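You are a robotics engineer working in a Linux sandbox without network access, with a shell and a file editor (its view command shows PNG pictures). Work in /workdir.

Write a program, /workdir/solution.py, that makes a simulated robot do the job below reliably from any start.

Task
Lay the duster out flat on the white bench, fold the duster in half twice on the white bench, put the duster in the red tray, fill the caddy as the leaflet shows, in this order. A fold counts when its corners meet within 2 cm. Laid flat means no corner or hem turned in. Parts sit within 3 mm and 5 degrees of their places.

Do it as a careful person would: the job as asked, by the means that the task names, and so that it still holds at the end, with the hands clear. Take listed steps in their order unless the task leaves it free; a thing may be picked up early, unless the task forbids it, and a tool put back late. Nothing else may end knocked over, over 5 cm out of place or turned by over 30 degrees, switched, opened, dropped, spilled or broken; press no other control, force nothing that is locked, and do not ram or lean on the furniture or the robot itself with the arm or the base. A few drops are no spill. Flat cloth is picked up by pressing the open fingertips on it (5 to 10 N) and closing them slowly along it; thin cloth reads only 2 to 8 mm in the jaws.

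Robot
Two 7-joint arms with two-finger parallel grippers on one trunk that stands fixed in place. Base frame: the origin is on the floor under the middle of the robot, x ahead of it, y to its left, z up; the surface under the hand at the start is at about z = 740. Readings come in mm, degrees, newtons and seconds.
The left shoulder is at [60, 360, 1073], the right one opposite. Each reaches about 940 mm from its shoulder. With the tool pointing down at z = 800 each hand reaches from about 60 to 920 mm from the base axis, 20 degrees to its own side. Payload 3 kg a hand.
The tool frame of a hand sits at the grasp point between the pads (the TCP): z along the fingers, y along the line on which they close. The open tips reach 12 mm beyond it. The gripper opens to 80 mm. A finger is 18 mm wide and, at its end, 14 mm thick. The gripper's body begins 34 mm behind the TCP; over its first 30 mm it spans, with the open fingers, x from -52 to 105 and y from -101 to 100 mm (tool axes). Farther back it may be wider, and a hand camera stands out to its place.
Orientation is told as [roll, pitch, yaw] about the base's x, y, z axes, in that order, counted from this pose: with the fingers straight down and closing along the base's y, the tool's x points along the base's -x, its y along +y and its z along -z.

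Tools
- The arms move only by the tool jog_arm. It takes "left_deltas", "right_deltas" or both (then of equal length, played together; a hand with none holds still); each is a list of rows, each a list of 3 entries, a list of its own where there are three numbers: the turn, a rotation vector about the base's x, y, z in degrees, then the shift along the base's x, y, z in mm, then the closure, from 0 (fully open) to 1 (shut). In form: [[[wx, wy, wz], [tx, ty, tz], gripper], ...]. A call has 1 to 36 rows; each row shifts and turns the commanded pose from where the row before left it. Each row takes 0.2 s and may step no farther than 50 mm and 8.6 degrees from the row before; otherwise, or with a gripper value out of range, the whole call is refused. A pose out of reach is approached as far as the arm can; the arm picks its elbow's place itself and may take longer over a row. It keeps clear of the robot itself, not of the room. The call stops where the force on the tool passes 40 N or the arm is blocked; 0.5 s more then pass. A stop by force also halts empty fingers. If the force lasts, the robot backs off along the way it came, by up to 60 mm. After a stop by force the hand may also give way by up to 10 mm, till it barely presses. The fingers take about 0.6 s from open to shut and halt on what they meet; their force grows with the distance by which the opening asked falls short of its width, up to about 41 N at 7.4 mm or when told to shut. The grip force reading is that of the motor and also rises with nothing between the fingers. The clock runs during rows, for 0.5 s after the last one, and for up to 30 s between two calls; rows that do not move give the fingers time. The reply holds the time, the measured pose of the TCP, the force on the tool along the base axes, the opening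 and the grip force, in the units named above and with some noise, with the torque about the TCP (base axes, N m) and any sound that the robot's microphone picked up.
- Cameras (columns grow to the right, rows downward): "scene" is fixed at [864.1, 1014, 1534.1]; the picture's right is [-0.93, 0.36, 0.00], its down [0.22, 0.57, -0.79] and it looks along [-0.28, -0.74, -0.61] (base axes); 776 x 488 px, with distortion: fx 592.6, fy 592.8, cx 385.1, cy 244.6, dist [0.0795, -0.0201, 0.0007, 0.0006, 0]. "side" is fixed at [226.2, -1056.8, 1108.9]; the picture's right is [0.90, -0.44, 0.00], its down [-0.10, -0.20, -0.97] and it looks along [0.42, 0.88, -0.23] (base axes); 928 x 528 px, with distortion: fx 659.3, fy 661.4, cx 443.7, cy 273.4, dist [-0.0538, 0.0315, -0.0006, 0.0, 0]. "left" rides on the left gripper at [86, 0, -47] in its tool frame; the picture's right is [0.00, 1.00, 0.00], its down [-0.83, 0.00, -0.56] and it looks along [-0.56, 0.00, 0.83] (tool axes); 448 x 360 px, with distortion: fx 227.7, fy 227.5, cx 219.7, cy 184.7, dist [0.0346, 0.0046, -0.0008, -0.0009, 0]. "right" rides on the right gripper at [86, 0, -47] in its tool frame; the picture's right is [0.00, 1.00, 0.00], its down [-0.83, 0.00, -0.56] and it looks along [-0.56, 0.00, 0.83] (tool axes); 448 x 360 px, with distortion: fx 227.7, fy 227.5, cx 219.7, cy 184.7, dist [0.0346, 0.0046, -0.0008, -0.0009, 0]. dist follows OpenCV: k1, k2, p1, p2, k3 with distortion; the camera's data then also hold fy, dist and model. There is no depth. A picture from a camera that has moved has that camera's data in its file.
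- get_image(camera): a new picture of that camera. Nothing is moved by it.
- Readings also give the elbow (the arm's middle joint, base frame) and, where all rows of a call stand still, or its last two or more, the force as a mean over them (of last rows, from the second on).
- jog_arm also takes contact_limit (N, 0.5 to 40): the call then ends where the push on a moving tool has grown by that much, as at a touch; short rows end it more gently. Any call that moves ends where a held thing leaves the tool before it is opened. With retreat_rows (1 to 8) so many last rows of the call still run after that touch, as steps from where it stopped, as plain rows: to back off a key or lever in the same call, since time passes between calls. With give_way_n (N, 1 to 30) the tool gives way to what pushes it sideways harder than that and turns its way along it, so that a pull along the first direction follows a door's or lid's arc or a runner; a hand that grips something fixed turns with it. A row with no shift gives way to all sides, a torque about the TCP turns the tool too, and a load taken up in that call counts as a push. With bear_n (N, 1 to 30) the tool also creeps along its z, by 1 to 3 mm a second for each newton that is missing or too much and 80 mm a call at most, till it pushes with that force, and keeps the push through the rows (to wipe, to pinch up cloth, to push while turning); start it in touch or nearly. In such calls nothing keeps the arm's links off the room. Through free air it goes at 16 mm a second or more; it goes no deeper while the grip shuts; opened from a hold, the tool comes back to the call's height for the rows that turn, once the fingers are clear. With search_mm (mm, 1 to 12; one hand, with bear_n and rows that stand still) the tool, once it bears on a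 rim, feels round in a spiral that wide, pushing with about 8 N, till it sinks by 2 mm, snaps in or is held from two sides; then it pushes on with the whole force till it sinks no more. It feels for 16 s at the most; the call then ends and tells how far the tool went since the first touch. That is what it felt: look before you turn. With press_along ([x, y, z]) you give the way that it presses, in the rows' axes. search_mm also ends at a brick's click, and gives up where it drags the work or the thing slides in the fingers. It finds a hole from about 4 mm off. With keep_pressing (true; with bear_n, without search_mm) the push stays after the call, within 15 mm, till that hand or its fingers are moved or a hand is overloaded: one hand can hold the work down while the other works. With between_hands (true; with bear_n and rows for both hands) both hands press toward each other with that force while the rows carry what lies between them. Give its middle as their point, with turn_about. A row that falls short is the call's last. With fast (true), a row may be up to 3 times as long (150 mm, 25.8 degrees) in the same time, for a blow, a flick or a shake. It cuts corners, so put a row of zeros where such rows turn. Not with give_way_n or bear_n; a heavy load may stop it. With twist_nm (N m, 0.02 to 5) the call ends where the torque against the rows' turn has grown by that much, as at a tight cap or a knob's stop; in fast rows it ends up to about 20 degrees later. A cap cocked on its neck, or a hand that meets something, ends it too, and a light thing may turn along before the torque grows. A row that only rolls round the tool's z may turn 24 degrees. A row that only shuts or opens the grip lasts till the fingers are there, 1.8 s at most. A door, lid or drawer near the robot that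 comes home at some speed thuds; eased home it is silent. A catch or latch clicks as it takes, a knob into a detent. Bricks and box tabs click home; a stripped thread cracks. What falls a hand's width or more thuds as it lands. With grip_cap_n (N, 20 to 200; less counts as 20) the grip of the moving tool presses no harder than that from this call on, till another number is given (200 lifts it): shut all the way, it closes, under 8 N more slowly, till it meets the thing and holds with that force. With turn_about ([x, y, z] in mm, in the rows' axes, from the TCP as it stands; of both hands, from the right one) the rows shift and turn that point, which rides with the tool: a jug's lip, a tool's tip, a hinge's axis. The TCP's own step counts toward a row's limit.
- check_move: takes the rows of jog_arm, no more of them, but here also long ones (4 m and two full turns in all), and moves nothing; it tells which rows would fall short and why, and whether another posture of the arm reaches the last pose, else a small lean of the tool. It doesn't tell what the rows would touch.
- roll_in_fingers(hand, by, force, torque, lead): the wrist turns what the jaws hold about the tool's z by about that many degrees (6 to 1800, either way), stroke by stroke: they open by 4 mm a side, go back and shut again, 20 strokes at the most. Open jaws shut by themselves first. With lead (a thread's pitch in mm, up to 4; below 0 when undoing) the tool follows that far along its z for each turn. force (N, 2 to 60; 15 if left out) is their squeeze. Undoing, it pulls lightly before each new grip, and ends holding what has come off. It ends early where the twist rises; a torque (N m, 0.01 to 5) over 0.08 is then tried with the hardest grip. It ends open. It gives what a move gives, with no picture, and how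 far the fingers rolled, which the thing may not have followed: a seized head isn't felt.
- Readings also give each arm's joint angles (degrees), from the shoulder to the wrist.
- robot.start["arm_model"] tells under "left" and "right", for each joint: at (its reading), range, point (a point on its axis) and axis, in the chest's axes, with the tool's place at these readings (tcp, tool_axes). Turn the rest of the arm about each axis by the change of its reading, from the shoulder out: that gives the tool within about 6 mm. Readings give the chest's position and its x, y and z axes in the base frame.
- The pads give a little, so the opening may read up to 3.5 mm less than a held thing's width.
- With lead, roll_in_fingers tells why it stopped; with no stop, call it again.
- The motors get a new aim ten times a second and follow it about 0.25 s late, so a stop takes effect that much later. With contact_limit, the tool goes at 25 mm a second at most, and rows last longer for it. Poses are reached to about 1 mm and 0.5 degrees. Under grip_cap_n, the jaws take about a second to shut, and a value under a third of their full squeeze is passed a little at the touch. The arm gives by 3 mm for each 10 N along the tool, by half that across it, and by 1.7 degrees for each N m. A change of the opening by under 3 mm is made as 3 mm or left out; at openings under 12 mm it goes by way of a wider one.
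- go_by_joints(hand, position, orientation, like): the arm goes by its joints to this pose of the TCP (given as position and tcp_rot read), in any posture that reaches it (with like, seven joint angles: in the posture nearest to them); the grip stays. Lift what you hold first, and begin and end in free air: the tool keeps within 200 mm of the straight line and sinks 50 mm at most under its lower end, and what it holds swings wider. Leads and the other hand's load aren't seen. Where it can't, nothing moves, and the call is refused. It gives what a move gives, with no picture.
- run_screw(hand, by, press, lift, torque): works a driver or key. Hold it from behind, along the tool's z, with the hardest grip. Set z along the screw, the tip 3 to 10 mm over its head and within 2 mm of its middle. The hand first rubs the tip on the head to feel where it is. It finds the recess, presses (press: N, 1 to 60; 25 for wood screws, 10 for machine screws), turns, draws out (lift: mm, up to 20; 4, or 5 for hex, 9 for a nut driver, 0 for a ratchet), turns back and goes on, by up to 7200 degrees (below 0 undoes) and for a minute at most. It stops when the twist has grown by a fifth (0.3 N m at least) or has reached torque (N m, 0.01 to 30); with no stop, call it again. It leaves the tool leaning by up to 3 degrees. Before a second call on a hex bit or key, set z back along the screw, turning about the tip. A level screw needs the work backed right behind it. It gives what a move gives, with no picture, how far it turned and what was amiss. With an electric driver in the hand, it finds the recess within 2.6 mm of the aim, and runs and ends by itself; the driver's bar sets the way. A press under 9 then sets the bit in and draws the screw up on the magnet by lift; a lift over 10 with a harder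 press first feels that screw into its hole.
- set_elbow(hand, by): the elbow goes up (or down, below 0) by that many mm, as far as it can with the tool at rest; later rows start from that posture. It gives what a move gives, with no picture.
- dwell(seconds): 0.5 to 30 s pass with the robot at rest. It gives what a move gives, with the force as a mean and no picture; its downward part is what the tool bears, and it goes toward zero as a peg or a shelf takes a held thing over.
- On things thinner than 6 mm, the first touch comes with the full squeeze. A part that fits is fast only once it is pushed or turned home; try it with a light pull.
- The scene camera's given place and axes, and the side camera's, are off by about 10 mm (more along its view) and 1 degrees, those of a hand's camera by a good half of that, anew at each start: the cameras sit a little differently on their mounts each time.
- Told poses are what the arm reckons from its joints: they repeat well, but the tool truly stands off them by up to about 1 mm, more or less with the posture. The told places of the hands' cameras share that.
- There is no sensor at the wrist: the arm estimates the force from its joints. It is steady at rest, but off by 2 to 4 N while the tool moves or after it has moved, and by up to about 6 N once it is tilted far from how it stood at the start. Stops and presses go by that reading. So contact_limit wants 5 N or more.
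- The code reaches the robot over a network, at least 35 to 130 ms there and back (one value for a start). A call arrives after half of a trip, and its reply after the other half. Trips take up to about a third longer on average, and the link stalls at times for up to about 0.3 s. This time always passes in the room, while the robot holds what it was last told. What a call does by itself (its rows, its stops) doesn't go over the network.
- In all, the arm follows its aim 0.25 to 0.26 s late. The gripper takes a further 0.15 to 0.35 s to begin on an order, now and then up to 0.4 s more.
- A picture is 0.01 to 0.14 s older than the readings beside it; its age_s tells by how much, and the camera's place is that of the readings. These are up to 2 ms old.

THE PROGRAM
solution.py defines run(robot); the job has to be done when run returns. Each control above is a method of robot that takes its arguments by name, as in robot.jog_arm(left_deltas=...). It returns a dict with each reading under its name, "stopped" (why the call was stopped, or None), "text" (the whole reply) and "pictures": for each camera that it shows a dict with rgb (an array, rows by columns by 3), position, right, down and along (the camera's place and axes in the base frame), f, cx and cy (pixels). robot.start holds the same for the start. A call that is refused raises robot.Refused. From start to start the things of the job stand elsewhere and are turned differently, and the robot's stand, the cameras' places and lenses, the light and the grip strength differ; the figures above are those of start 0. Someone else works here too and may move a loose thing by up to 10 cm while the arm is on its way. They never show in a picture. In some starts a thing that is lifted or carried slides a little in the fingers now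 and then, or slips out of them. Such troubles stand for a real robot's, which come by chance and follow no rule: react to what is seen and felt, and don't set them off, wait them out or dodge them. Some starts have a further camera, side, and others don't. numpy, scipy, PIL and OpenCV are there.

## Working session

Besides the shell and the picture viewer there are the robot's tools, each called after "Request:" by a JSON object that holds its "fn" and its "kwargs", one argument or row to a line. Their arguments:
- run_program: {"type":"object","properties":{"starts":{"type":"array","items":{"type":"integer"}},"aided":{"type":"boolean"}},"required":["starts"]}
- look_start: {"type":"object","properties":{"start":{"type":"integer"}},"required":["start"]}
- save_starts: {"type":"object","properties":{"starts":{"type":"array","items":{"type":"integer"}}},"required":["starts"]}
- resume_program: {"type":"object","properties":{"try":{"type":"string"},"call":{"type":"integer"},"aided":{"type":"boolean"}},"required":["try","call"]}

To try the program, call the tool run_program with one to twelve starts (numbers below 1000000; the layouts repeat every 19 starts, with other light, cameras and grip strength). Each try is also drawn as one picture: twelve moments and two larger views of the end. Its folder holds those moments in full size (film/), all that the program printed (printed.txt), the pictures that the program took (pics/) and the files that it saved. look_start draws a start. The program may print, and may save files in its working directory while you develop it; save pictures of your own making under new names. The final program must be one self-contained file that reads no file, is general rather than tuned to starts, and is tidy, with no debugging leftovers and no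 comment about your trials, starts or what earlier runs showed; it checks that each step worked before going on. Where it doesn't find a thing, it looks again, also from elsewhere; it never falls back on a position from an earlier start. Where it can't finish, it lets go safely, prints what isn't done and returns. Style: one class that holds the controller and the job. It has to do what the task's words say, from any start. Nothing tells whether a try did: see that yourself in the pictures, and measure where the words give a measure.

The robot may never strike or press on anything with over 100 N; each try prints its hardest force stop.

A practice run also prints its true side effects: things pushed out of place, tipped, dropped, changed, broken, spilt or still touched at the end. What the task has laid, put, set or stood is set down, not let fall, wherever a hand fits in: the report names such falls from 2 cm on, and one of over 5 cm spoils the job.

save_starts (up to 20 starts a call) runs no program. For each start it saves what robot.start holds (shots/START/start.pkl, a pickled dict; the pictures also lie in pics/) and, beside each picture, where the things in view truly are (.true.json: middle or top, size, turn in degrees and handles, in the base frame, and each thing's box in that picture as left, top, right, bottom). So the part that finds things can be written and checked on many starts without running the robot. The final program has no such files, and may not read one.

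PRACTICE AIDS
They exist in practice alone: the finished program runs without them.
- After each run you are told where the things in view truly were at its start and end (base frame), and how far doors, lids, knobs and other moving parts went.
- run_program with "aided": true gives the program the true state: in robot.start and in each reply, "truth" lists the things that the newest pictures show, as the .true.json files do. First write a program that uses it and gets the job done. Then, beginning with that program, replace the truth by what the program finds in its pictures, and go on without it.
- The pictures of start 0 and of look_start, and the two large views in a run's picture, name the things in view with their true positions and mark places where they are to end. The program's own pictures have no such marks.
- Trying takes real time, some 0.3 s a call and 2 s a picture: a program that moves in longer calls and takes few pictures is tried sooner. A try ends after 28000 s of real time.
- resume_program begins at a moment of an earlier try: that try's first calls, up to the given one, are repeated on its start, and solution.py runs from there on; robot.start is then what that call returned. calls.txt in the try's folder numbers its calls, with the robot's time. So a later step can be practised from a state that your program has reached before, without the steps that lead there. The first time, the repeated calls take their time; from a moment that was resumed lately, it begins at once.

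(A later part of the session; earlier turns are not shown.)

```bash
cd /workdir && sed -n 270,510p src/f_cloth.py
```

```text
    def take_up_slack(self, kind, ends):
        """The span at which the hands lay the duster; unless they hold a whole hem, it is felt out."""
        left, right = self.place('left'), self.place('right')
        if kind == 'hem':
            return SIDE - 4 - ends[0][1] - ends[1][1]
        pull = unit(left - right) * max(0.0, (400 if kind == 'ends' else SIDE + 5 - ends[0][1] - ends[1][1]) - gap(left, right)) / 2
        if np.linalg.norm(pull) > 3:
            self.shift({'left': pull, 'right': -pull}, step=5, contact_limit=5)
        self.note('stretched', round(gap(self.place('left'), self.place('right'))))
        return gap(self.place('left'), self.place('right')) - (6 if self.now['stopped'] else 0)

    def open_up(self, outline):
        """Makes the one move that best works the duster open; returns where it then lies."""
        spread = self.spread(outline)
        if not self.fumbles:
            self.stale = self.stale + 1 if spread < min(self.widest + 0.04, 0.8) else 0
        self.widest = max(self.widest, spread)
        self.note('spread %.2f' % spread, 'stale', self.stale, 'draws', self.draws, 'fumbles', self.fumbles)
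        if self.fumbles > 5:
            tried = False
        elif self.open_side is not None and self.fumbles < 3 and self.lay_out(self.top_hem(outline), 'hem'):
            tried = True
        elif self.draws:
            long = np.linalg.norm(outline - self.last_hold, axis=1).max() > 390
            tried = (self.draws > 1 or long) and (self.lay_out(self.flanks(outline, self.last_hold), 'ends') or
                                                  self.lay_out(self.far_ends(outline), 'ends'))
        else:
            tried = spread > 0.38 and self.stale < 2 and (self.lay_out(self.whole_hems(outline), 'hem') or
                                                          self.lay_out(self.part_hems(outline), 'edge') or
                                                          self.lay_out(self.far_ends(outline), 'ends'))
        if not tried:
            end = self.draw_out(outline, self.last_hold)
            if end is not None:
                self.last_hold, self.draws, self.widest, self.open_side = end, self.draws + 1, 0.0, None
                return self.zone - 70 * ACROSS
        elif not self.fumbles:
            self.last_hold, self.draws, self.open_side = self.zone + 250 * AHEAD, 0, None
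            return self.zone
        return outline.mean(0)

    # ---------------------------------------------------------------- folding and stowing

    @staticmethod
    def side_first(box, way):
        """The box's corners, counter-clockwise, beginning with the side that faces `way`."""
        return np.roll(box, -np.argmax((box + np.roll(box, -1, 0)) @ way), 0)

    @staticmethod
    def shear(box):
        """By how much the box's first diagonal is longer than its second."""
        return gap(box[0], box[2]) - gap(box[1], box[3])

    def square_up(self, box):
        """Draws the shorter diagonal of the flat duster longer with a fingertip on each of its ends."""
        ends = sorted(box[1::2] if self.shear(box) > 0 else box[::2], key=lambda corner: -corner[1])
        way = unit(ends[0] - ends[1])
        spots = {h: (end - way * side * 32, facing(ACROSS * side, 6), way * side) for h, end, side in zip(HANDS, ends, (1, -1))}
        self.note('square_up', round(self.shear(box)))
        if not (all(self.workable(h, *spots[h][:2], 0) for h in HANDS) and self.reachable(self.descent(spots, 0)) and self.press(spots, 0, 6)):
            return False
        return self.shift({h: out * (abs(self.shear(box)) / 5 + 3.8) for h, (_, _, out) in spots.items()}, step=3, rest=1)

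    def slew(self, box, goal, course, period, level=0.0):
        """Presses the open fingertips on the folded duster's middle and slides it, all layers as one, to `goal`, its first side along `course`."""
        middle, angle = box.mean(0), wrap(course - heading(box[1] - box[0]), period)
        turn = min((facing(ray(heading(box[1] - box[0]) + a)) for a in (90, 270)),
                   key=lambda turn: max(self.wound('right', middle, turn), self.wound('right', goal, spin(angle * UP) @ turn)))
        self.note('slew', middle.round(), goal.round(), round(angle))
        if self.press({'right': (at(middle, level), turn, STILL)}, 80, 8):
            self.jog(self.rows({'right': (at(goal, self.place('right')[2]), spin(angle * UP) @ turn)}, 10, 7)[0])

    @staticmethod
    def arc(start, goal, turn, folds):
        """The marks along which a hand takes its corner over, leaning the way it goes toward the end."""
        way = goal - at(start, 0)
        return [(at(start + way * share, TOUCH + rise), tipped(turn, way, 15 * max(0.0, 2 * share - 1))) for share, rise in ARCS[folds]]

    def fold_plan(self, box, folds):
        """How both hands can lay the far edge on the near one, or None."""
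        far_right, far_left, near_left, near_right = self.side_first(box, AHEAD)
        inward, along = unit(near_left + near_right - far_left - far_right), unit(near_left - near_right)
        margin, inset = (13, 11) if folds else (13 + self.bite, self.inset())
        corners = {'left': (near_left, -along, -inward), 'right': (near_right, along, -inward)}
        aims = {h: along * margin + back * (inset + 22) for h, (_, along, back) in corners.items()}
        for opening in (50, 36):
            for spots in self.hand_spots([(far_left, margin, inset), (far_right, margin, inset)], inward, (10 - 4 * folds, 6 + 4 * folds, 0, 20), opening):
                arcs = {h: self.arc(spots[h][0], corners[h][0] + aims[h], spots[h][1], folds) for h in HANDS}
                if self.unhindered(arcs) and self.reachable({h: down + arcs[h] for h, down in self.descent(spots).items()}):
                    return spots, opening, inset + 25 - opening / 2, corners, aims
        self.note('NOFOLD', folds, box[:, :2].round().tolist())
        return None

    def fold(self, folds, spots, opening, inset, corners, aims):
        """Takes the far corners over; shortly before it lays them down, each hand looks where the corner under it now lies."""
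        self.note('FOLDING', folds, 'inset', inset, 'opening', opening, 'lean %.0f' % np.linalg.norm(self.split('left', *spots['left'][:2])[0]))
        if not self.pinch(spots, dict.fromkeys(HANDS, inset), least=(0.8, TWO_LAYERS)[folds], push=8 + 4 * folds, opening=opening, dip=self.dips[folds]):
            return False
        starts = {h: self.place(h) for h in HANDS}
        self.laid('pinched', None)
        if self.move({h: self.arc(starts[h], corners[h][0] + aims[h], spots[h][1], folds)[:-2] for h in HANDS}, 22, rest=1):
            left, right = (self.corner_near(h, *corners[h]) + aims[h] for h in HANDS)
            self.note('corners', [(g - corners[h][0] - aims[h])[:2].round(1).tolist() for h, g in zip(HANDS, (left, right))], round(gap(left, right) - gap(*starts.values())))
            strain = unit(left - right) * max(0.0, gap(left, right) - gap(*starts.values()) - 1) / 2
            self.move({h: self.arc(starts[h], goal, spots[h][1], folds)[-2:] for h, goal in zip(HANDS, (left - strain, right + strain))}, 18)
        if self.place('right')[2] < TOUCH + 25 and all(self.holds(h) for h in HANDS):
            self.laid('placed', None)
            self.let_go({h: -corners[h][2] * 8 for h in HANDS}, 36)
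        else:
            self.set_down()
        return True

    def examine(self, near, folds, level=0.0):
        """Looks at the duster; returns its outline and, if that is about right for so many folds, its corners and their dents."""
        distance, height = VIEWS[folds]
        outline = self.see_duster(near, distance, height + level)
        box = self.frame(outline)
        if box is None:
            return outline, None, None
        sides, dents = self.flaws(outline, box, folds)
        self.note('sheet', box[:, :2].round().astype(int).tolist(), 'folds', folds, sides.round(), dents.round(1), 'shear', round(self.shear(box)), 'creases', self.creases(outline, height + level))
        return (outline, None, None) if np.abs(sides).max() > 26 or dents.max() > 32 else (outline, box, dents)

    def neat(self, outline, box, folds, level=0.0):
        """Whether the duster, as just seen, lies well with so many folds; its own corners are judged the most strictly."""
        sides, dents = self.flaws(outline, box, folds)
        own = dents[np.argsort(box @ self.open_side)[folds - 3:]] if folds else dents
        return (np.abs(sides).max() < 11 and dents.max() < 13 + level and own.max() < (13, 6, 7.5)[folds] and
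                self.creases(outline, VIEWS[folds][1] + level) < (9999, 250, 200 + 50 * level)[folds])

    def smooth_corners(self, box, depths):
        for k, depth in depths.items():
            self.smooth(box[k], unit(box[k] - box[k - 1]) + unit(box[k] - box[k - 3]), depth)

    def flatten(self, near):
        """Looks at the duster and, if it lies about flat, smooths and squares it; returns its outline and, if it is flat, its corners."""
        outline, box, dents = self.examine(near, 0)
        for rounds in range(3):
            if box is None:
                return outline, None
            rough = {k: np.clip(2 * dent + 28, 48, 78) for k, dent in enumerate(dents) if dent > 6 + 3 * rounds and rounds < 2}
            self.smooth_corners(box, rough)
            if not rough and not (abs(self.shear(box)) > 7 and dents.max() < 13 and self.square_up(box)):
                break
            outline, box, dents = self.examine(box.mean(0), 0)
        return outline, box if box is not None and self.neat(outline, box, 0) else None

    def dress(self, near, folds, way):
        """Smooths the folded duster's corners that lie toward `way`; returns its outline and, if it lies well, its corners."""
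        outline, box, _ = self.examine(near, folds)
        if box is not None:
            self.smooth_corners(box, dict.fromkeys(np.argsort(box @ way)[folds - 3:], self.sweep))
            outline, box, _ = self.examine(box.mean(0), folds)
        return outline, box if box is not None and self.neat(outline, box, folds) else None

    def turn_half(self, outline, box):
        """Slides the halved duster round to where both hands can fold it again, its hems to the left; returns its outline and corners."""
        roomy = np.array([(1, -1, 0), (1, 1, 0), (-1, 1, 0), (-1, -1, 0)]) * (SIDE / 2 + 6, SIDE / 4 + 6, 0)
        goals = [self.zone + (x, SIDE / 4 + y, 0) for x in (0, -15) for y in (0, -25, 20, -50)]
        for goal in goals:
            if goal is goals[-1] or self.fold_plan(goal + roomy, 1):
                self.slew(self.side_first(box, -self.open_side), goal, 0, 360)
                self.open_side = ACROSS
                outline, box, _ = self.examine(goal, 1)
                if box is None or self.fold_plan(box, 1):
                    break
        return outline, box

    def fold_twice(self, outline, box):
        """Folds the flat duster twice, checking each fold; returns its last outline and, if all went well, its corners."""
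        for folds in (0, 1):
            for _ in range(4):
                plan = box is not None and self.fold_plan(box, folds)
                if not plan:
                    return outline, None
                self.draws, self.widest = 0, 0.0
                if self.fold(folds, *plan):
                    break
                outline, box = self.dress(box.mean(0), 1, AHEAD) if folds else self.flatten(box.mean(0))
            else:
                return outline, None
            self.open_side = folds * ACROSS - AHEAD
            outline, box = self.dress(box.mean(0) - SIDE / 4 * AHEAD, folds + 1, self.open_side)
            if box is not None and not folds:
                outline, box = self.turn_half(outline, box)
        return outline, box

    def fold_duster(self, near):
        """Works the duster open and folds it, over and over, until it lies well folded; returns its corners."""
        self.draws, self.widest, self.last_hold, self.open_side = 0, 0.0, None, None
        while self.moves_left:
            self.moves_left -= 1
            outline, box = self.flatten(near)
            if box is not None:
                self.fumbles = self.bite = 0
                outline, box = self.fold_twice(outline, box)
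                self.fumbles = self.bite = 0
            if box is not None:
                return box
            near = self.open_up(outline)
        raise GiveUp('the duster could not be laid flat and folded')

    def draw_in(self, packet):
        """Draws the packet by its closed corner over the tray's corner and into the tray; tells whether the hand took hold."""
        tip = packet[np.argmin(packet @ self.open_side)]
        outward = unit(tip - packet.mean(0))
        place = tip - outward * (20 + self.bite) + 2 * UP
        turn = facing(self.out_for('right', place, outward))
        self.note('draw_in', tip.round())
        if not self.pinch({'right': (place, turn, -outward * 25)}, push=12):
            return False
        tray = self.things['tray'][1]
        way = ray(tray[2] - 42)
        end, turn = at(tray, 0) + ray(tray[2] - 45) * 78, spin(wrap(tray[2] - 39 - heading(outward)) * UP) @ turn
        self.move({'right': [(at(self.place('right') + outward * 25, 850),)] +
                            [(at(end - way * back, z), turn) for back, z in ((265, 850), (125, 850), (35, 798), (0, 774))]}, 20)
        self.let_go({'right': way * 8}, 36)
        return True

    def stow(self, packet):
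        """Brings the tray and the packet corner to corner and lays the packet in it; tells whether it lies there well folded."""
        spot = np.array([self.zone[0] + 160, self.parking[1], 0])
        start = spot + (150 + SIDE / 4) * (ACROSS - AHEAD)
        self.slew(packet, start, 0, 90)
        self.slide_tray(spot)
        for _ in range(4):
            packet = self.examine(start, 2)[1]
            if packet is None or self.draw_in(packet):
                break
        for nudges in range(3):
            tray = self.see_tray()[0]
            outline, packet, _ = self.examine(tray, 2, FLOOR)
            reach = np.abs((outline - at(tray, 0)) @ spin(tray[2] * UP)).max()
            self.note('in tray', round(reach))
            if packet is None or reach > 160:
                return False
            if reach < 114 or nudges == 2:
                return reach < 123 and self.neat(outline, packet, 2, FLOOR)
            self.slew(packet, at(tray, 0), tray[2], 90, FLOOR)
```

```bash
cd /workdir && cat src/g_caddy.py; cat k3.sh
```

```text
    # ---------------------------------------------------------------- filling the caddy

    def pocket(self, name):
        caddy = self.things['caddy'][1]
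        return np.r_[posed(at(POCKETS[name], 0), caddy)[:2], caddy[2]]

    def see_parts(self, loose, heap=None):
        """Looks over the caddy and the parts afresh; returns those that aren't in their pockets."""
        views = [self.look(left=station)[0] for station in self.part_stations()]
        caddy = self.hunt_caddy(views)
        views += [self.look(left=station)[0] for station in self.caddy_stations(caddy)]
        self.fit_caddy(views, caddy)
        seated = {name: self.likeness(views[-3:], SEATED[name]['marks'], self.pocket(name)[None])[0] for name in PARTS}
        self.note('seated', {n: (n not in loose, round(float(s), 2)) for n, s in seated.items()})
        loose = [name for name in PARTS if seated[name] < (0.42 if name in loose and self.misses[name] else 1 if name in loose else 0.12)]
        for name in set(PARTS) - set(loose):
            self.things[name] = SEATED[name], self.pocket(name)
        self.find_parts(views, loose, heap)
        return loose

    def room(self, place, turn, opening, points):
        """The worth of a pose of the left hand: its clearance, less a little for a wound wrist."""
        if not self.in_range('left', place, turn):
            return -10.0
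        return min(self.clearance(place, turn, opening, points, 3), 14) - max(0, self.wound('left', place, turn) - 80) / 12

    def free_spot(self, name):
        """The roomiest place for a part on the bench, well to the left of where the duster is worked on."""
        spots = np.array([(self.near_edge + x, y, 0) for x in range(70, 281, 30) for y in np.arange(self.zone[1] + 320, self.right_edge + BENCH_WIDTH - 70, 30)])
        spots = spots[[330 < gap(spot, SHOULDER['left']) < 680 for spot in spots]]
        room = cKDTree(self.skins(name)[:, :2]).query(spots[:, :2])[0]
        return spots[np.argmax(np.minimum(room, 130) - np.linalg.norm(spots[:, :2] - self.things[name][1][:2], axis=1) / 50)]

    def grips(self, name, goal):
        """Ways to take a part and set it down at `goal`, the roomiest first: the hand's side at each, and its lean."""
        part, pose = self.things[name]
        points, height = self.skins(name), BENCH + part['hold']
        takes = range(0, 360, 15) if part['round'] else pose[2] + np.array([90, 270])
        puts = range(0, 360, 15) if part['round'] else goal[2] + np.array([90, 270])
        found = []
        for lean in (0, 10, -10, 20, -20, 28, -28):
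            taking = {a: self.room(at(pose, height), facing(ray(a), lean), part['neck'] + 22, points) for a in takes}
            putting = {a: self.room(at(goal, height + FLOOR), facing(ray(a), lean), part['neck'] + 9, points) for a in puts}
            found += [(min(taking[a], putting[b]) + (taking[a] + putting[b]) / 8 - abs(lean) / 10 - abs(wrap(a - b)) / 120, a, b, lean)
                      for a in takes for b in puts if min(taking[a], putting[b]) > 1]
        return sorted(found, reverse=True)

    def fallen_grips(self, name):
        """Ways to lift a fallen part and stand it on a free spot or, failing that, to lay it there turned to suit the hand."""
        part, pose = self.things[name]
        points, head = self.skins(name), spin(pose[2] * UP) @ part['turn'] @ UP
        opening = np.ptp(posed(part['hull'], pose) @ np.cross(UP, head)) + 22
        spot, found = self.free_spot(name), []
        for reach, lean, side in product((part['height'] - 14, part['height'] * 0.6), (50, 40, 20, 0, -20, -40), (1, -1)):
            place = posed(part['origin'], pose) + head * reach
            place, turn = at(place, max(place[2], BENCH + 17)), facing(head * side, lean * side)
            taking, stands = self.room(place, turn, opening, points), lean >= 40
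            for bearing in range(0, 360, 30) if stands else [225 - heading(head)]:
                put = at(spot, BENCH + reach) if stands else at(spot, place[2])
                put_turn = spin(bearing * UP) @ spin(90 * stands * np.cross(head, UP)) @ turn
                least = min(taking, self.room(put, put_turn, opening, points)) if taking > 1 else 0
                if least > 1:
                    found.append((min(least, 8) + 6 * stands + reach / 40 - abs(wrap(bearing)) / 100, place, turn, put, put_turn, opening))
        return sorted(found, key=lambda grip: -grip[0])

    def stand_up(self, grips):
        """Lifts a fallen part by the first of these grips that the arm can make, and sets it down again."""
        for _, place, turn, put, put_turn, opening in grips[:12] + grips[12::6]:
            down = [(at(place, 960), turn, 1 - opening / 80), (place + 40 * UP,)]
            over = [(at(place, 960),), (at(put, 960), put_turn), (put + 18 * UP,)]
            if self.reachable({'left': down + [(place,)] + over}):
                break
        else:
            return
        self.note('stand_up', place.round(), turn[:, 2].round(2), put.round(), put_turn[:, 2].round(2))
        if self.move({'left': [self.risen('left', 960)] + down}) and self.move({'left': (place,)}, 6, contact_limit=8):
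            self.jaws({'left': 0})
            self.note('gripped', self.width('left'))
            if self.holds('left') and not self.move({'left': over}, 25) and self.holds('left'):
                self.move({'left': [self.risen('left', 960), down[0][:2], (place + 18 * UP,)]}, 25)
            if self.holds('left'):
                self.shift({'left': -32 * UP}, step=3, contact_limit=6)
        self.jaws({'left': opening})
        self.move({'left': self.risen('left', 960)}, 20)
        self.move({'left': REST['left']})

    def headroom(self, name, start, end):
        """How high a part's foot has to be to pass over what stands between two places."""
        points = self.skins(name, 'leaflet')
        path = np.linspace(start[:2], end[:2], 40)
        near = cKDTree(path).query(points[:, :2])[0] < PARTS[name]['girth'] / 2 + 22
        return points[near, 2].max(initial=BENCH) + 18

    def take(self, name, side, lean):
        """Looks at a part from just over it and grips it; tells whether that worked."""
        part, pose = self.things[name]
        height, opening = BENCH + part['hold'], part['neck'] + 22
        self.move({'left': [self.risen('left', 900), (at(pose, 910), facing(ray(side), lean), 0.0)]})
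        self.move({'left': (at(pose, max(height + 62, 885)),)}, rest=1)
        views = [self.picture('left')]
        rough, score = self.search(views, part, pose - 12, pose + 12, 3)
        fine, agreement = self.settle(views, part, pose if gap(rough, pose) < 5 else rough, (8, 5, 3))
        self.note('take', name, side, lean, round(score, 2), (fine - pose).round(1), agreement.round(2), self.probe(name, fine))
        if score < 0.12:
            return False
        side += 0 if part['round'] else wrap(fine[2] - pose[2], 180)
        self.things[name] = part, fine
        if not (self.move({'left': (at(fine, height + 30), facing(ray(side), lean), 1 - opening / 80)}, 20) and
                self.move({'left': (at(fine, height),)}, 6, contact_limit=8)):
            return False
        self.jaws({'left': 0})
        self.note('gripped', self.width('left'), self.now['left_wrist_force'])
        return abs(self.width('left') - part['neck']) < 6

    def seat(self, name, side, lean):
        """Lowers the held part into its pocket, feeling for the opening if it meets the rim; tells whether it went in."""
        floor = BENCH + PARTS[name]['hold'] + FLOOR
        depth = RIM - FLOOR
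        if not self.move({'left': (at(self.pocket(name), floor + depth + 6), facing(ray(side), lean))}, 12, contact_limit=8, rest=2) and not self.holds('left'):
            return False
        bias = float(np.clip(self.now['left_wrist_force'][2], -5, 5))
        if not self.move({'left': (at(self.pocket(name), floor + depth - 10),)}, 2.5, contact_limit=5) and self.holds('left'):
            self.jog({'left': [[[0, 0, 0], [0, 0, 0], 1.0]] * 3}, bear_n=9 + bias, search_mm=5, press_along=[0, 0, -1])
            self.note('searched', (self.place('left') - at(self.pocket(name), floor)).round(1), self.now['text'][:200])
        if self.holds('left') and self.place('left')[2] < floor + depth - 6:
            self.move({'left': (at(self.place('left'), floor - 4),)}, 3, contact_limit=6)
        self.note('seat', name, (self.place('left') - at(self.pocket(name), floor)).round(1), self.now['left_wrist_force'], self.width('left'))
        return self.holds('left') and self.place('left')[2] < floor + 13

    def release(self, name):
        self.jaws({'left': PARTS[name]['neck'] + 9})
        self.move({'left': [(self.place('left') + 25 * UP,), self.risen('left', 900)]}, 20)

    def next_part(self, loose):
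        """The part to take next, with its grips: the first of the leaflet's present row that leaves the hand room."""
        choices = []
        for name in loose:
            grips = [] if name not in self.things else self.grips(name, self.pocket(name)) if self.things[name][0]['upright'] else self.fallen_grips(name)
            if grips:
                choices.append((min(grips[0][0], 9) - 20 * (POCKETS[name][1] < 0) - 3 * self.misses[name], name, grips))
                if choices[-1][0] in (9, -11):
                    break
        return max(choices, key=lambda choice: choice[0], default=(0, None, []))[1:]

    def fetch(self, name, grips, goal):
        """Takes a part by the first of these grips that the arm can make and holds it over `goal`; returns that grip, or None."""
        pose, hold = self.things[name][1], PARTS[name]['hold']
        level = max(self.headroom(name, pose, goal) + hold, BENCH + hold + RIM + 30, 885)
        for _, take, put, lean in grips[:60:5]:
            if self.reachable({'left': [(at(pose, 910), facing(ray(take), lean)), (at(pose, BENCH + hold),), (at(pose, level),),
                                        (at(goal, level), facing(ray(put), lean)), (at(goal, BENCH + hold),)]}):
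                break
        else:
            return None
        if not self.take(name, take, lean):
            self.jaws({'left': min(80, max(self.width('left'), PARTS[name]['neck'] + 22))})
            self.move({'left': self.risen('left', 900)}, 20)
            return None
        if self.move({'left': [self.risen('left', level), (at(goal, level), facing(ray(put), lean))]}, 30, rest=1):
            return take, put, lean
        self.stand(name, self.things[name][1], take, lean)
        return None

    def stand(self, name, spot, side, lean):
        """Sets the held part down on the bench and lets it go."""
        hold = PARTS[name]['hold']
        if self.holds('left'):
            level = max(self.headroom(name, self.place('left'), spot) + hold, BENCH + hold + RIM + 30)
            self.move({'left': [self.risen('left', level), (at(spot, level), facing(ray(side), lean)), (at(spot, BENCH + hold + 16),)]}, 30)
            self.move({'left': (at(spot, BENCH + hold - 3),)}, 3, contact_limit=6)
        self.release(name)

    def set_aside(self, name):
        """Moves a part to a free spot; tells whether that worked."""
        spot = self.free_spot(name)
        grip = self.fetch(name, self.grips(name, spot), spot)
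        self.note('ASIDE', name, spot.round(), grip)
        if grip is None:
            return False
        self.stand(name, spot, *grip[1:])
        self.things[name] = UPRIGHT[name], spot
        return True

    def clear_zone(self, heap):
        """Sets aside the parts that stand where the duster and the hands need room."""
        for _ in range(10):
            edges = {name: posed(thing['skin'], pose)[:, 1].min() for name, (thing, pose) in self.things.items() if name in PARTS}
            close = sorted((name for name in edges if edges[name] < self.zone[1] + 280), key=lambda name: edges[name] + 100 * self.misses[name])
            if not close:
                return
            if not self.things[close[0]][0]['upright']:
                self.stand_up(self.fallen_grips(close[0]))
            elif self.set_aside(close[0]):
                continue
            self.misses[close[0]] += 1
            self.see_parts(list(PARTS), heap)

    def put_in(self, name, grips):
        """Moves one part from the bench into its pocket; tells whether that worked."""
        grip = self.fetch(name, grips, self.pocket(name))
        if grip is None:
            return False
        (take, put, lean), caddy = grip, self.things['caddy'][1]
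        fine, agreement = self.settle([self.picture('left')], CADDY, caddy, (6, 3, 2))
        self.note('caddy', put, (fine - caddy).round(1), agreement.round(2), self.probe('caddy', fine), self.probe('pocket', name, fine))
        if agreement[0] > 0.4:
            self.things['caddy'] = CADDY, fine
            if self.seat(name, put + fine[2] - caddy[2], lean):
                self.release(name)
                self.things[name] = SEATED[name], self.pocket(name)
                return True
        self.stand(name, self.things[name][1], take, lean)
        return False

    def fill_caddy(self):
        """Sets the parts in their pockets in the leaflet's order, looking everything over after a mishap and at the end."""
        self.move({'right': [self.risen('right', 950), REST['right']]})
        loose, fresh = list(PARTS), False
        while True:
            self.unwind('left')
            if not (fresh and loose):
                loose = self.see_parts(loose)
            if not loose:
                return
            hopeful = [name for name in loose if self.misses[name] < 7]
            if not hopeful:
                raise GiveUp('not in the caddy: ' + ', '.join(loose))
            name, grips = self.next_part(hopeful)
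            upright = name is not None and self.things[name][0]['upright']
            fresh = upright and self.put_in(name, grips)
            if name is not None and not upright:
                self.stand_up(grips)
            self.note('PUT', name, upright, fresh, grips[0][0] if grips else None)
            for tried in [name] if name else hopeful:
                self.misses[tried] += 0.5 if fresh else 1 if name else 2
            if fresh:
                loose.remove(name)
grep -E "FOLDING|VERDICT|DO |draw_out|NOFOLD|corners|set_down|slew|draw_in|in tray|pinched \{|hem (left|right)|square_up|sheet|smooth" runs/$1_start$2/log.txt | sed 's/^\[ *[0-9]* *\([0-9]*\)\.[0-9]|[ 0-9]*\]/\1/' | sed -E "s/'left': //; s/'right': //g; s/\.0([],) ])/\1/g; s/ dip 0$//; s/sheet \[\[.*\]\] folds/S/; s/smooth \[.*/sm/; s/ eff .*//; s/hem (left|right)/h/; s/fumbles.*//; s/\[\(\[.*\)\] lean/L/; s/ +/ /g; s/inset|opening|lean|shear|creases//g; s/\['left', 'right'\]/s/; s/pinched/p/; s/\(\) //; s/\[\] //; s/\. / /g" | awk '{ if ($2=="h" || $2=="p" || $2=="corners" || $2=="sm" || $2=="S" || $2=="VERDICT") printf(" | %s", substr($0, index($0,$2))); else printf("\n%s", $0) }'; echo
```

```bash
cd /workdir && for d in runs/049_start*; do echo "== $d SHORT $(grep -c SHORT $d/log.txt) joints $(grep -c ' joints ' $d/log.txt) STOP $(grep -c STOP $d/log.txt) NOREACH $(grep -c NOREACH $d/log.txt)"; done; grep -h -B2 -A2 SHORT runs/049_start132/log.txt | cut -c1-260 | head -70
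```

```text
== runs/049_start114 SHORT 7 joints 15 STOP 25 NOREACH 27
== runs/049_start115 SHORT 5 joints 12 STOP 38 NOREACH 135
== runs/049_start116 SHORT 1 joints 6 STOP 5 NOREACH 0
== runs/049_start117 SHORT 3 joints 19 STOP 27 NOREACH 5
== runs/049_start119 SHORT 3 joints 59 STOP 6 NOREACH 0
== runs/049_start121 SHORT 3 joints 7 STOP 4 NOREACH 1
== runs/049_start122 SHORT 3 joints 11 STOP 15 NOREACH 2
== runs/049_start123 SHORT 3 joints 17 STOP 71 NOREACH 1
== runs/049_start124 SHORT 1 joints 0 STOP 3 NOREACH 6
== runs/049_start126 SHORT 4 joints 17 STOP 28 NOREACH 8
== runs/049_start131 SHORT 4 joints 20 STOP 71 NOREACH 34
== runs/049_start132 SHORT 16 joints 9 STOP 13 NOREACH 0
[ 55  82.9| 214] see_tray [ 943. -490.] [244. 251.] 90
[ 55  82.9| 214] tray [ 945.5 -490.     0. ] err [ 1.5 -1.   0. ]
[ 56  85.0| 218] SHORT {'left': ([420.0, 230.0, 1080.0], [420.0, 230.0, 1080.0]), 'right': ([734.0, -134.0, 1104.0], [710.0, 1.0, 1132.0])} ['row 5 (row 5: the arm is stretched; short by 55.0 mm and 4.0 degrees)']
[ 57  85.0| 221] TRUE [[547, 38, 754], [589, -32, 741], [573, -69, 741], [720, 55, 741]] top 813.0 open 0.25
[ 57  85.0| 221] sheet [[587, -98], [750, -85], [780, 43], [552, 77]] folds 0 [-169. -201. -102. -154.] [43.3 30.9 17.8 59.8] shear -18 creases 1534
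--
[ 60  91.0| 244] press {'right': (755.7, 1.8)}
[ 62  94.3| 263] pinched {'right': 3.0} () dip 0.0
[ 68 110.3| 336] SHORT {'left': ([420.0, 230.0, 1080.0], [420.0, 230.0, 1080.0]), 'right': ([716.0, -405.0, 1131.0], [725.0, -424.0, 1132.0])} ['row 3 (row 3: the arm is stretched; short by 21.0 mm and 0.0 degrees)']
[ 69 110.3| 339] TRUE [[674, -216, 745], [572, -404, 741], [691, -552, 752], [656, -369, 741]] top 774.0 open 0.41
[ 69 110.3| 339] sheet [[550, -306], [643, -598], [751, -627], [715, -210]] folds 0 [ -27. -221.   86. -142.] [63.9 15.7 18.5 27.5] shear -16 creases 651
--
[ 72 115.3| 348] press {'right': (754.7, 2.3)}
[ 74 118.7| 364] pinched {'right': 0.0} () dip 0.0
[ 77 124.5| 377] SHORT {'left': ([420.0, 230.0, 1080.0], [420.0, 230.0, 1080.0]), 'right': ([730.0, -415.0, 1113.0], [735.0, -428.0, 1132.0])} ['row 8 (row 8: the arm is stretched; short by 23.0 mm and 2.0 degrees)']
[ 78 124.5| 381] TRUE [[670, -226, 741], [572, -404, 741], [690, -552, 751], [657, -369, 741]] top 773.0 open 0.41
[ 78 124.5| 381] sheet [[557, -326], [641, -598], [749, -626], [718, -215]] folds 0 [ -49. -221.   79. -137.] [46.5 16.3 18.  29.2] shear -34 creases 583
--
[573 970.8|3212] hem left -10.0 eff [[-27.4, 5.4]]
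[574 970.8|3216] hem right 30.0 eff [[14.7, 5.7]]
[575 975.0|3223] SHORT {'left': ([421.0, 229.0, 1080.0], [420.0, 230.0, 1080.0]), 'right': ([714.0, -226.0, 1122.0], [723.0, -227.0, 1132.0])} ['row 8 (row 8: the arm is stretched; short by 14.0 mm and 2.0 degrees)']
[576 975.0|3226] TRUE [[694, -452, 741], [647, -176, 757], [711, 13, 754], [525, -227, 741]] top 764.0 open 0.5
[576 975.0|3226] sheet [[530, -194], [538, -472], [733, -424], [721, 9]] folds 0 [ -55. -132.   99.  -55.] [ 70.8 140.9  92.5   9.4] shear -207 creases 1202
--
[579 979.6|3237] hem left -5.5 eff [[-25.1, 6.7]]
[580 979.6|3240] hem right 30.0 eff [[13.1, 4.1]]
[581 983.4|3245] SHORT {'left': ([420.0, 231.0, 1079.0], [420.0, 230.0, 1080.0]), 'right': ([713.0, -221.0, 1123.0], [721.0, -222.0, 1132.0])} ['row 8 (row 8: the arm is stretched; short by 12.0 mm and 2.0 degrees)']
[582 983.4|3248] TRUE [[694, -452, 741], [647, -176, 757], [711, 13, 754], [525, -227, 741]] top 764.0 open 0.5
[582 983.4|3248] sheet [[529, -194], [547, -472], [733, -425], [721, 8]] folds 0 [ -55. -141.  100.  -54.] [ 64.6 132.8  90.2   9.3] shear -202 creases 1156
--
[585 987.2|3258] hem left -9.5 eff [[-25.0, 5.3]]
[586 987.2|3262] hem right 30.0 eff [[13.2, 6.7]]
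[587 990.8|3268] SHORT {'left': ([420.0, 230.0, 1080.0], [420.0, 230.0, 1080.0]), 'right': ([714.0, -222.0, 1124.0], [721.0, -223.0, 1132.0])} ['row 8 (row 8: the arm is stretched; short by 12.0 mm and 2.0 degrees)']
[588 990.8|3271] TRUE [[694, -452, 741], [647, -176, 757], [711, 13, 754], [525, -227, 741]] top 764.0 open 0.5
[588 990.8|3271] sheet [[529, -196], [538, -483], [734, -421], [719, 6]] folds 0 [ -46. -128.   95.  -56.] [ 72.6 144.2  93.6   9.9] shear -217 creases 1185
--
[591 994.7|3281] hem left -5.0 eff [[-25.2, 6.5]]
[592 994.7|3285] hem right 30.0 eff [[14.9, 3.2]]
[593 998.2|3290] SHORT {'left': ([419.0, 230.0, 1080.0], [420.0, 230.0, 1080.0]), 'right': ([713.0, -222.0, 1123.0], [721.0, -222.0, 1132.0])} ['row 8 (row 8: the arm is stretched; short by 12.0 mm and 2.0 degrees)']
[594 998.2|3293] TRUE [[694, -452, 741], [647, -176, 757], [711, 13, 754], [525, -227, 741]] top 764.0 open 0.5
[594 998.2|3293] sheet [[516, -218], [624, -453], [734, -423], [718, 8]] folds 0 [ -74. -218.   98.  -30.] [30.4 56.7 36.5  9.9] shear -172 creases 1138
--
[597 1002.0|3301] hem left -6.0 eff [[-23.1, 6.1]]
[598 1002.0|3305] hem right 30.0 eff [[38.0, 4.1]]
[599 1005.6|3310] SHORT {'left': ([420.0, 230.0, 1080.0], [420.0, 230.0, 1080.0]), 'right': ([714.0, -220.0, 1123.0], [721.0, -221.0, 1132.0])} ['row 8 (row 8: the arm is stretched; short by 12.0 mm and 2.0 degrees)']
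[600 1005.6|3313] TRUE [[694, -452, 741], [647, -176, 757], [711, 13, 754], [525, -227, 741]] top 764.0 open 0.5
[600 1005.6|3313] sheet [[516, -218], [626, -451], [734, -425], [718, 7]] folds 0 [ -75. -222.  100.  -30.] [28.4 54.4 31.8 10. ] shear -167 creases 1146
--
[603 1009.5|3323] hem left 1.0 eff [[-15.7, 9.6]]
[604 1009.5|3326] hem right 30.0 eff [[22.5, 1.1]]
[605 1013.1|3329] SHORT {'left': ([420.0, 230.0, 1080.0], [420.0, 230.0, 1080.0]), 'right': ([714.0, -223.0, 1123.0], [721.0, -222.0, 1132.0])} ['row 8 (row 8: the arm is stretched; short by 11.0 mm and 2.0 degrees)']
[606 1013.1|3332] TRUE [[694, -452, 741], [647, -176, 757], [711, 13, 754], [525, -227, 741]] top 764.0 open 0.5
[606 1013.1|3332] sheet [[529, -194], [535, -484], [733, -422], [719, 7]] folds 0 [ -42. -126.   96.  -57.] [ 71.8 146.9  94.8   9.7] shear -219 creases 1209
--
[610 1020.1|3345] press {'right': (754.6, 0.3)}
[612 1023.5|3356] pinched {'right': 2.4} () dip 0.0
[618 1043.7|3428] SHORT {'left': ([421.0, 230.0, 1080.0], [420.0, 230.0, 1080.0]), 'right': ([716.0, -410.0, 1131.0], [720.0, -419.0, 1132.0])} ['row 3 (row 3: the arm is stretched; short by 11.0 mm and 0.0 degrees)']
[619 1043.7|3431] TRUE [[537, -432, 754], [738, -220, 741], [538, -358, 741], [689, -587, 743]] top 771.0 open 0.47
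[619 1043.7|3431] sheet [[551, -321], [571, -520], [726, -626], [778, -217]] folds 0 [-133. -144.   80.  -83.] [29.2 39.9 19.8 25.2] shear -15 creases 744
--
[622 1048.8|3444] press {'right': (754.6, -1.1)}
[624 1052.2|3457] pinched {'right': 3.7} () dip 0.0
[630 1071.4|3525] SHORT {'left': ([420.0, 230.0, 1080.0], [420.0, 230.0, 1080.0]), 'right': ([715.0, -422.0, 1132.0], [725.0, -447.0, 1132.0])} ['row 3 (row 3: the arm is stretched; short by 26.0 mm and 0.0 degrees)']
[631 1071.4|3528] TRUE [[665, -428, 744], [694, -598, 741], [669, -525, 741], [609, -284, 749]] top 785.0 open 0.42
[631 1071.4|3528] sheet [[539, -369], [696, -638], [799, -537], [652, -245]] folds 0 [ -22. -189.   -7. -165.] [20.1 18.9 21.  27. ] shear -86 creases 1871
--
[632 1071.4|3529] DO ends 80 [([585.0, -315.0], 15, 9), ([716.0, -619.0], 40, 0)] lean 10
[634 1075.3|3541] hem left 17.5 eff [[-34.1, -15.6]]
[635 1076.4|3544] SHORT {'left': ([602.0, -322.0, 773.0], [608.0, -321.0, 751.0]), 'right': ([700.0, -582.0, 769.0], [700.0, -582.0, 751.0])} ['row 2 (row 2: the arm is stretched; short by 8.0 mm and 0.0 degrees)']
[635 1076.4|3544] press {'left': (773.1, -7.0), 'right': (768.7, -7.8)}
```

```bash
cd /workdir && grep -h SHORT runs/049_start*/log.txt | cut -c1-330 | head -60
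```

```text
[197 338.6|1230] SHORT {'left': ([381.0, 1.0, 945.0], [420.0, 230.0, 1080.0]), 'right': ([402.0, -349.0, 924.0], [493.0, -220.0, 1042.0])} ['row 5 (row 5: joint 5, 6 at its end (1 is at the shoulder); short by 16.0 mm and 7.0 degrees)']
[205 340.2|1236] SHORT {'right': ([402.0, -348.0, 927.0], [402.0, -349.0, 1080.0])} ['row 1 (row 1: joint 5, 6 at its end (1 is at the shoulder); short by 37.0 mm and 0.0 degrees)']
[438 754.6|2682] SHORT {'left': ([378.0, -2.0, 945.0], [420.0, 230.0, 1080.0]), 'right': ([402.0, -352.0, 925.0], [492.0, -222.0, 1042.0])} ['row 5 (row 5: joint 5, 6 at its end (1 is at the shoulder); short by 16.0 mm and 7.0 degrees)']
[446 756.2|2688] SHORT {'right': ([402.0, -352.0, 927.0], [402.0, -352.0, 1080.0])} ['row 1 (row 1: joint 5, 6 at its end (1 is at the shoulder); short by 36.0 mm and 0.0 degrees)']
[473 784.1|2752] SHORT {'left': ([667.0, -47.0, 801.0], [668.0, -52.0, 778.0]), 'right': ([682.0, -192.0, 778.0], [682.0, -192.0, 778.0])} ['row 10 (row 10: joint 1, 2 at its end (1 is at the shoulder); short by 25.0 mm and 0.0 degrees)']
[474 785.7|2755] SHORT {'left': ([668.0, -45.0, 973.0], [667.0, -47.0, 1080.0])} ['row 5 (row 5: joint 1 at its end (1 is at the shoulder); short by 29.0 mm and 0.0 degrees)']
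[571 956.6|3288] SHORT {'right': ([385.0, -351.0, 974.0], [390.0, -351.0, 1080.0])} ['row 5 (row 5: joint 5, 6 at its end (1 is at the shoulder); short by 16.0 mm and 0.0 degrees)']
[ 35  51.9| 153] SHORT {'left': ([420.0, 230.0, 1080.0], [420.0, 230.0, 1080.0]), 'right': ([692.0, -119.0, 1125.0], [684.0, -87.0, 1132.0])} ['row 5 (row 5: the arm is stretched; short by 34.0 mm and 3.0 degrees)']
[418 671.1|2369] SHORT {'right': ([408.0, -246.0, 978.0], [408.0, -246.0, 1080.0])} ['row 5 (row 5: joint 5, 6 at its end (1 is at the shoulder); short by 13.0 mm and 0.0 degrees)']
[588 974.1|3393] SHORT {'left': ([401.0, -120.0, 856.0], [420.0, 230.0, 1080.0]), 'right': ([406.0, -248.0, 847.0], [516.0, -170.0, 972.0])} ["row 2 (row 2: the arm can't take that pose from this posture; short by 8.0 mm and 0.0 degrees)"]
[604 975.9|3405] SHORT {'right': ([406.0, -248.0, 849.0], [411.0, -226.0, 778.0])} ["row 1 (row 1: the arm can't take that pose from this posture; short by 36.0 mm and 0.0 degrees)"]
[605 977.2|3407] SHORT {'left': ([401.0, -120.0, 878.0], [420.0, 230.0, 1080.0]), 'right': ([406.0, -248.0, 851.0], [522.0, -177.0, 1132.0])} ["row 1 (row 1: the arm can't take that pose from this posture; short by 23.0 mm and 0.0 degrees)"]
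[ 35  53.3| 154] SHORT {'left': ([419.0, 230.0, 1080.0], [420.0, 230.0, 1080.0]), 'right': ([714.0, -168.0, 1120.0], [706.0, -113.0, 1132.0])} ['row 5 (row 5: the arm is stretched; short by 56.0 mm and 4.0 degrees)']
[ 47  75.0| 195] SHORT {'left': ([420.0, 230.0, 1080.0], [420.0, 230.0, 1080.0]), 'right': ([760.0, -203.0, 1100.0], [745.0, -45.0, 1132.0])} ['row 4 (row 4: the arm is stretched; short by 8.0 mm and 1.0 degrees)']
[317 551.6|1848] SHORT {'left': ([532.0, -372.0, 769.0], [534.0, -375.0, 751.0]), 'right': ([656.0, -586.0, 759.0], [655.0, -586.0, 751.0])} ['row 3 (row 3: the arm is stretched; short by 10.0 mm and 0.0 degrees)']
[549 976.5|3351] SHORT {'left': ([598.0, -312.0, 766.0], [599.0, -313.0, 751.0]), 'right': ([649.0, -583.0, 759.0], [649.0, -583.0, 751.0])} ['row 3 (row 3: the arm is stretched; short by 7.0 mm and 0.0 degrees)']
[ 56  86.0| 205] SHORT {'left': ([420.0, 230.0, 1080.0], [420.0, 230.0, 1080.0]), 'right': ([688.0, -102.0, 1124.0], [680.0, -69.0, 1132.0])} ['row 5 (row 5: the arm is stretched; short by 34.0 mm and 3.0 degrees)']
[ 69 121.4| 340] SHORT {'left': ([420.0, 230.0, 1080.0], [420.0, 230.0, 1080.0]), 'right': ([714.0, -431.0, 1131.0], [732.0, -485.0, 1132.0])} ['row 3 (row 3: the arm is stretched; short by 57.0 mm and 0.0 degrees)']
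[ 79 136.9| 392] SHORT {'left': ([420.0, 230.0, 1080.0], [420.0, 230.0, 1080.0]), 'right': ([723.0, -469.0, 1117.0], [731.0, -477.0, 1132.0])} ['row 8 (row 8: the arm is stretched; short by 19.0 mm and 2.0 degrees)']
[ 35  52.6| 137] SHORT {'left': ([420.0, 230.0, 1080.0], [420.0, 230.0, 1080.0]), 'right': ([677.0, -74.0, 1124.0], [668.0, -28.0, 1132.0])} ['row 6 (row 6: the arm is stretched; short by 47.0 mm and 3.0 degrees)']
[155 267.0| 955] SHORT {'left': ([538.0, -371.0, 778.0], [547.0, -368.0, 751.0]), 'right': ([627.0, -581.0, 773.0], [627.0, -581.0, 751.0])} ['row 1 (row 1: the arm is stretched; short by 7.0 mm and 0.0 degrees)']
[170 292.4|1044] SHORT {'left': ([532.0, -373.0, 768.0], [532.0, -374.0, 751.0]), 'right': ([636.0, -599.0, 759.0], [636.0, -599.0, 751.0])} ['row 3 (row 3: the arm is stretched; short by 10.0 mm and 0.0 degrees)']
[ 47  71.4| 172] SHORT {'left': ([420.0, 230.0, 1079.0], [420.0, 230.0, 1080.0]), 'right': ([770.0, -154.0, 1089.0], [737.0, 34.0, 1132.0])} ['row 3 (row 3: the arm is stretched; short by 18.0 mm and 2.0 degrees)']
[591 1056.0|3536] SHORT {'left': ([420.0, 230.0, 1080.0], [420.0, 230.0, 1080.0]), 'right': ([708.0, -200.0, 1123.0], [714.0, -201.0, 1132.0])} ['row 10 (row 10: the arm is stretched; short by 12.0 mm and 3.0 degrees)']
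[660 1212.1|4130] SHORT {'left': ([420.0, 230.0, 1080.0], [420.0, 230.0, 1080.0]), 'right': ([710.0, -201.0, 1121.0], [718.0, -200.0, 1132.0])} ['row 12 (row 12: the arm is stretched; short by 14.0 mm and 5.0 degrees)']
[542 942.0|2997] SHORT {'left': ([475.0, -405.0, 769.0], [476.0, -407.0, 751.0]), 'right': ([587.0, -605.0, 760.0], [586.0, -604.0, 751.0])} ['row 3 (row 3: the arm is stretched; short by 10.0 mm and 0.0 degrees)']
[564 985.3|3188] SHORT {'left': ([627.0, -111.0, 767.0], [629.0, -103.0, 761.0]), 'right': ([630.0, -402.0, 766.0], [629.0, -406.0, 761.0])} []
[566 992.3|3216] SHORT {'left': ([425.0, 245.0, 1070.0], [420.0, 230.0, 1080.0])} []
[ 80 127.9| 282] SHORT {'left': ([420.0, 230.0, 1080.0], [420.0, 230.0, 1080.0]), 'right': ([706.0, -162.0, 1124.0], [698.0, -134.0, 1132.0])} ['row 5 (row 5: the arm is stretched; short by 30.0 mm and 3.0 degrees)']
[ 35  53.0| 140] SHORT {'left': ([420.0, 230.0, 1080.0], [420.0, 230.0, 1080.0]), 'right': ([764.0, -144.0, 1090.0], [744.0, 75.0, 1132.0])} ['row 4 (row 4: the arm is stretched; short by 64.0 mm and 4.0 degrees)']
[459 838.0|2741] SHORT {'left': ([420.0, 230.0, 1080.0], [420.0, 230.0, 1080.0]), 'right': ([717.0, -343.0, 1132.0], [764.0, -396.0, 1132.0])} ['row 3 (row 3: the arm is stretched; short by 71.0 mm and 0.0 degrees)']
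[646 1154.7|3748] SHORT {'left': ([420.0, 230.0, 1080.0], [420.0, 230.0, 1080.0]), 'right': ([425.0, -325.0, 926.0], [519.0, -209.0, 1042.0])} ['row 5 (row 5: joint 5, 6 at its end (1 is at the shoulder); short by 23.0 mm and 9.0 degrees)']
[654 1156.5|3755] SHORT {'right': ([424.0, -325.0, 930.0], [425.0, -325.0, 1080.0])} ['row 1 (row 1: joint 5, 6 at its end (1 is at the shoulder); short by 35.0 mm and 0.0 degrees)']
[124 199.0| 675] SHORT {'right': ([329.0, -451.0, 845.0], [356.0, -468.0, 1080.0])} ['row 2 (row 2: joint 6, 7 at its end (1 is at the shoulder); short by 12.0 mm and 0.0 degrees)']
[720 1133.7|3480] SHORT {'right': ([329.0, -424.0, 797.0], [330.0, -424.0, 1080.0])} ['row 2 (row 2: joint 4 at its end (1 is at the shoulder); short by 37.0 mm and 0.0 degrees)']
[812 1293.2|3996] SHORT {'right': ([350.0, -462.0, 947.0], [354.0, -464.0, 1080.0])} ['row 5 (row 5: joint 5, 6 at its end (1 is at the shoulder); short by 44.0 mm and 0.0 degrees)']
[875 1385.3|4360] SHORT {'right': ([308.0, -249.0, 790.0], [311.0, -249.0, 1080.0])} ['row 1 (row 1: joint 4 at its end (1 is at the shoulder); short by 6.0 mm and 0.0 degrees)']
[ 56  85.0| 218] SHORT {'left': ([420.0, 230.0, 1080.0], [420.0, 230.0, 1080.0]), 'right': ([734.0, -134.0, 1104.0], [710.0, 1.0, 1132.0])} ['row 5 (row 5: the arm is stretched; short by 55.0 mm and 4.0 degrees)']
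[ 68 110.3| 336] SHORT {'left': ([420.0, 230.0, 1080.0], [420.0, 230.0, 1080.0]), 'right': ([716.0, -405.0, 1131.0], [725.0, -424.0, 1132.0])} ['row 3 (row 3: the arm is stretched; short by 21.0 mm and 0.0 degrees)']
[ 77 124.5| 377] SHORT {'left': ([420.0, 230.0, 1080.0], [420.0, 230.0, 1080.0]), 'right': ([730.0, -415.0, 1113.0], [735.0, -428.0, 1132.0])} ['row 8 (row 8: the arm is stretched; short by 23.0 mm and 2.0 degrees)']
[575 975.0|3223] SHORT {'left': ([421.0, 229.0, 1080.0], [420.0, 230.0, 1080.0]), 'right': ([714.0, -226.0, 1122.0], [723.0, -227.0, 1132.0])} ['row 8 (row 8: the arm is stretched; short by 14.0 mm and 2.0 degrees)']
[581 983.4|3245] SHORT {'left': ([420.0, 231.0, 1079.0], [420.0, 230.0, 1080.0]), 'right': ([713.0, -221.0, 1123.0], [721.0, -222.0, 1132.0])} ['row 8 (row 8: the arm is stretched; short by 12.0 mm and 2.0 degrees)']
[587 990.8|3268] SHORT {'left': ([420.0, 230.0, 1080.0], [420.0, 230.0, 1080.0]), 'right': ([714.0, -222.0, 1124.0], [721.0, -223.0, 1132.0])} ['row 8 (row 8: the arm is stretched; short by 12.0 mm and 2.0 degrees)']
[593 998.2|3290] SHORT {'left': ([419.0, 230.0, 1080.0], [420.0, 230.0, 1080.0]), 'right': ([713.0, -222.0, 1123.0], [721.0, -222.0, 1132.0])} ['row 8 (row 8: the arm is stretched; short by 12.0 mm and 2.0 degrees)']
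[599 1005.6|3310] SHORT {'left': ([420.0, 230.0, 1080.0], [420.0, 230.0, 1080.0]), 'right': ([714.0, -220.0, 1123.0], [721.0, -221.0, 1132.0])} ['row 8 (row 8: the arm is stretched; short by 12.0 mm and 2.0 degrees)']
[605 1013.1|3329] SHORT {'left': ([420.0, 230.0, 1080.0], [420.0, 230.0, 1080.0]), 'right': ([714.0, -223.0, 1123.0], [721.0, -222.0, 1132.0])} ['row 8 (row 8: the arm is stretched; short by 11.0 mm and 2.0 degrees)']
[618 1043.7|3428] SHORT {'left': ([421.0, 230.0, 1080.0], [420.0, 230.0, 1080.0]), 'right': ([716.0, -410.0, 1131.0], [720.0, -419.0, 1132.0])} ['row 3 (row 3: the arm is stretched; short by 11.0 mm and 0.0 degrees)']
[630 1071.4|3525] SHORT {'left': ([420.0, 230.0, 1080.0], [420.0, 230.0, 1080.0]), 'right': ([715.0, -422.0, 1132.0], [725.0, -447.0, 1132.0])} ['row 3 (row 3: the arm is stretched; short by 26.0 mm and 0.0 degrees)']
[635 1076.4|3544] SHORT {'left': ([602.0, -322.0, 773.0], [608.0, -321.0, 751.0]), 'right': ([700.0, -582.0, 769.0], [700.0, -582.0, 751.0])} ['row 2 (row 2: the arm is stretched; short by 8.0 mm and 0.0 degrees)']
[645 1095.7|3624] SHORT {'left': ([420.0, 231.0, 1080.0], [420.0, 230.0, 1080.0]), 'right': ([724.0, -460.0, 1114.0], [729.0, -448.0, 1132.0])} ['row 12 (row 12: the arm is stretched; short by 22.0 mm and 9.0 degrees)']
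[683 1168.0|3905] SHORT {'left': ([432.0, 191.0, 1061.0], [420.0, 230.0, 1080.0]), 'right': ([716.0, -176.0, 1097.0], [722.0, -159.0, 1132.0])} ['row 13 (row 13: the arm is stretched; short by 14.0 mm and 7.0 degrees)']
[725 1249.8|4251] SHORT {'left': ([419.0, 230.0, 1080.0], [420.0, 230.0, 1080.0]), 'right': ([702.0, -149.0, 1120.0], [712.0, -146.0, 1132.0])} ['row 9 (row 9: the arm is stretched; short by 17.0 mm and 5.0 degrees)']
[730 1257.2|4269] SHORT {'left': ([420.0, 230.0, 1080.0], [420.0, 230.0, 1080.0]), 'right': ([702.0, -151.0, 1119.0], [712.0, -148.0, 1132.0])} ['row 9 (row 9: the arm is stretched; short by 17.0 mm and 5.0 degrees)']
```

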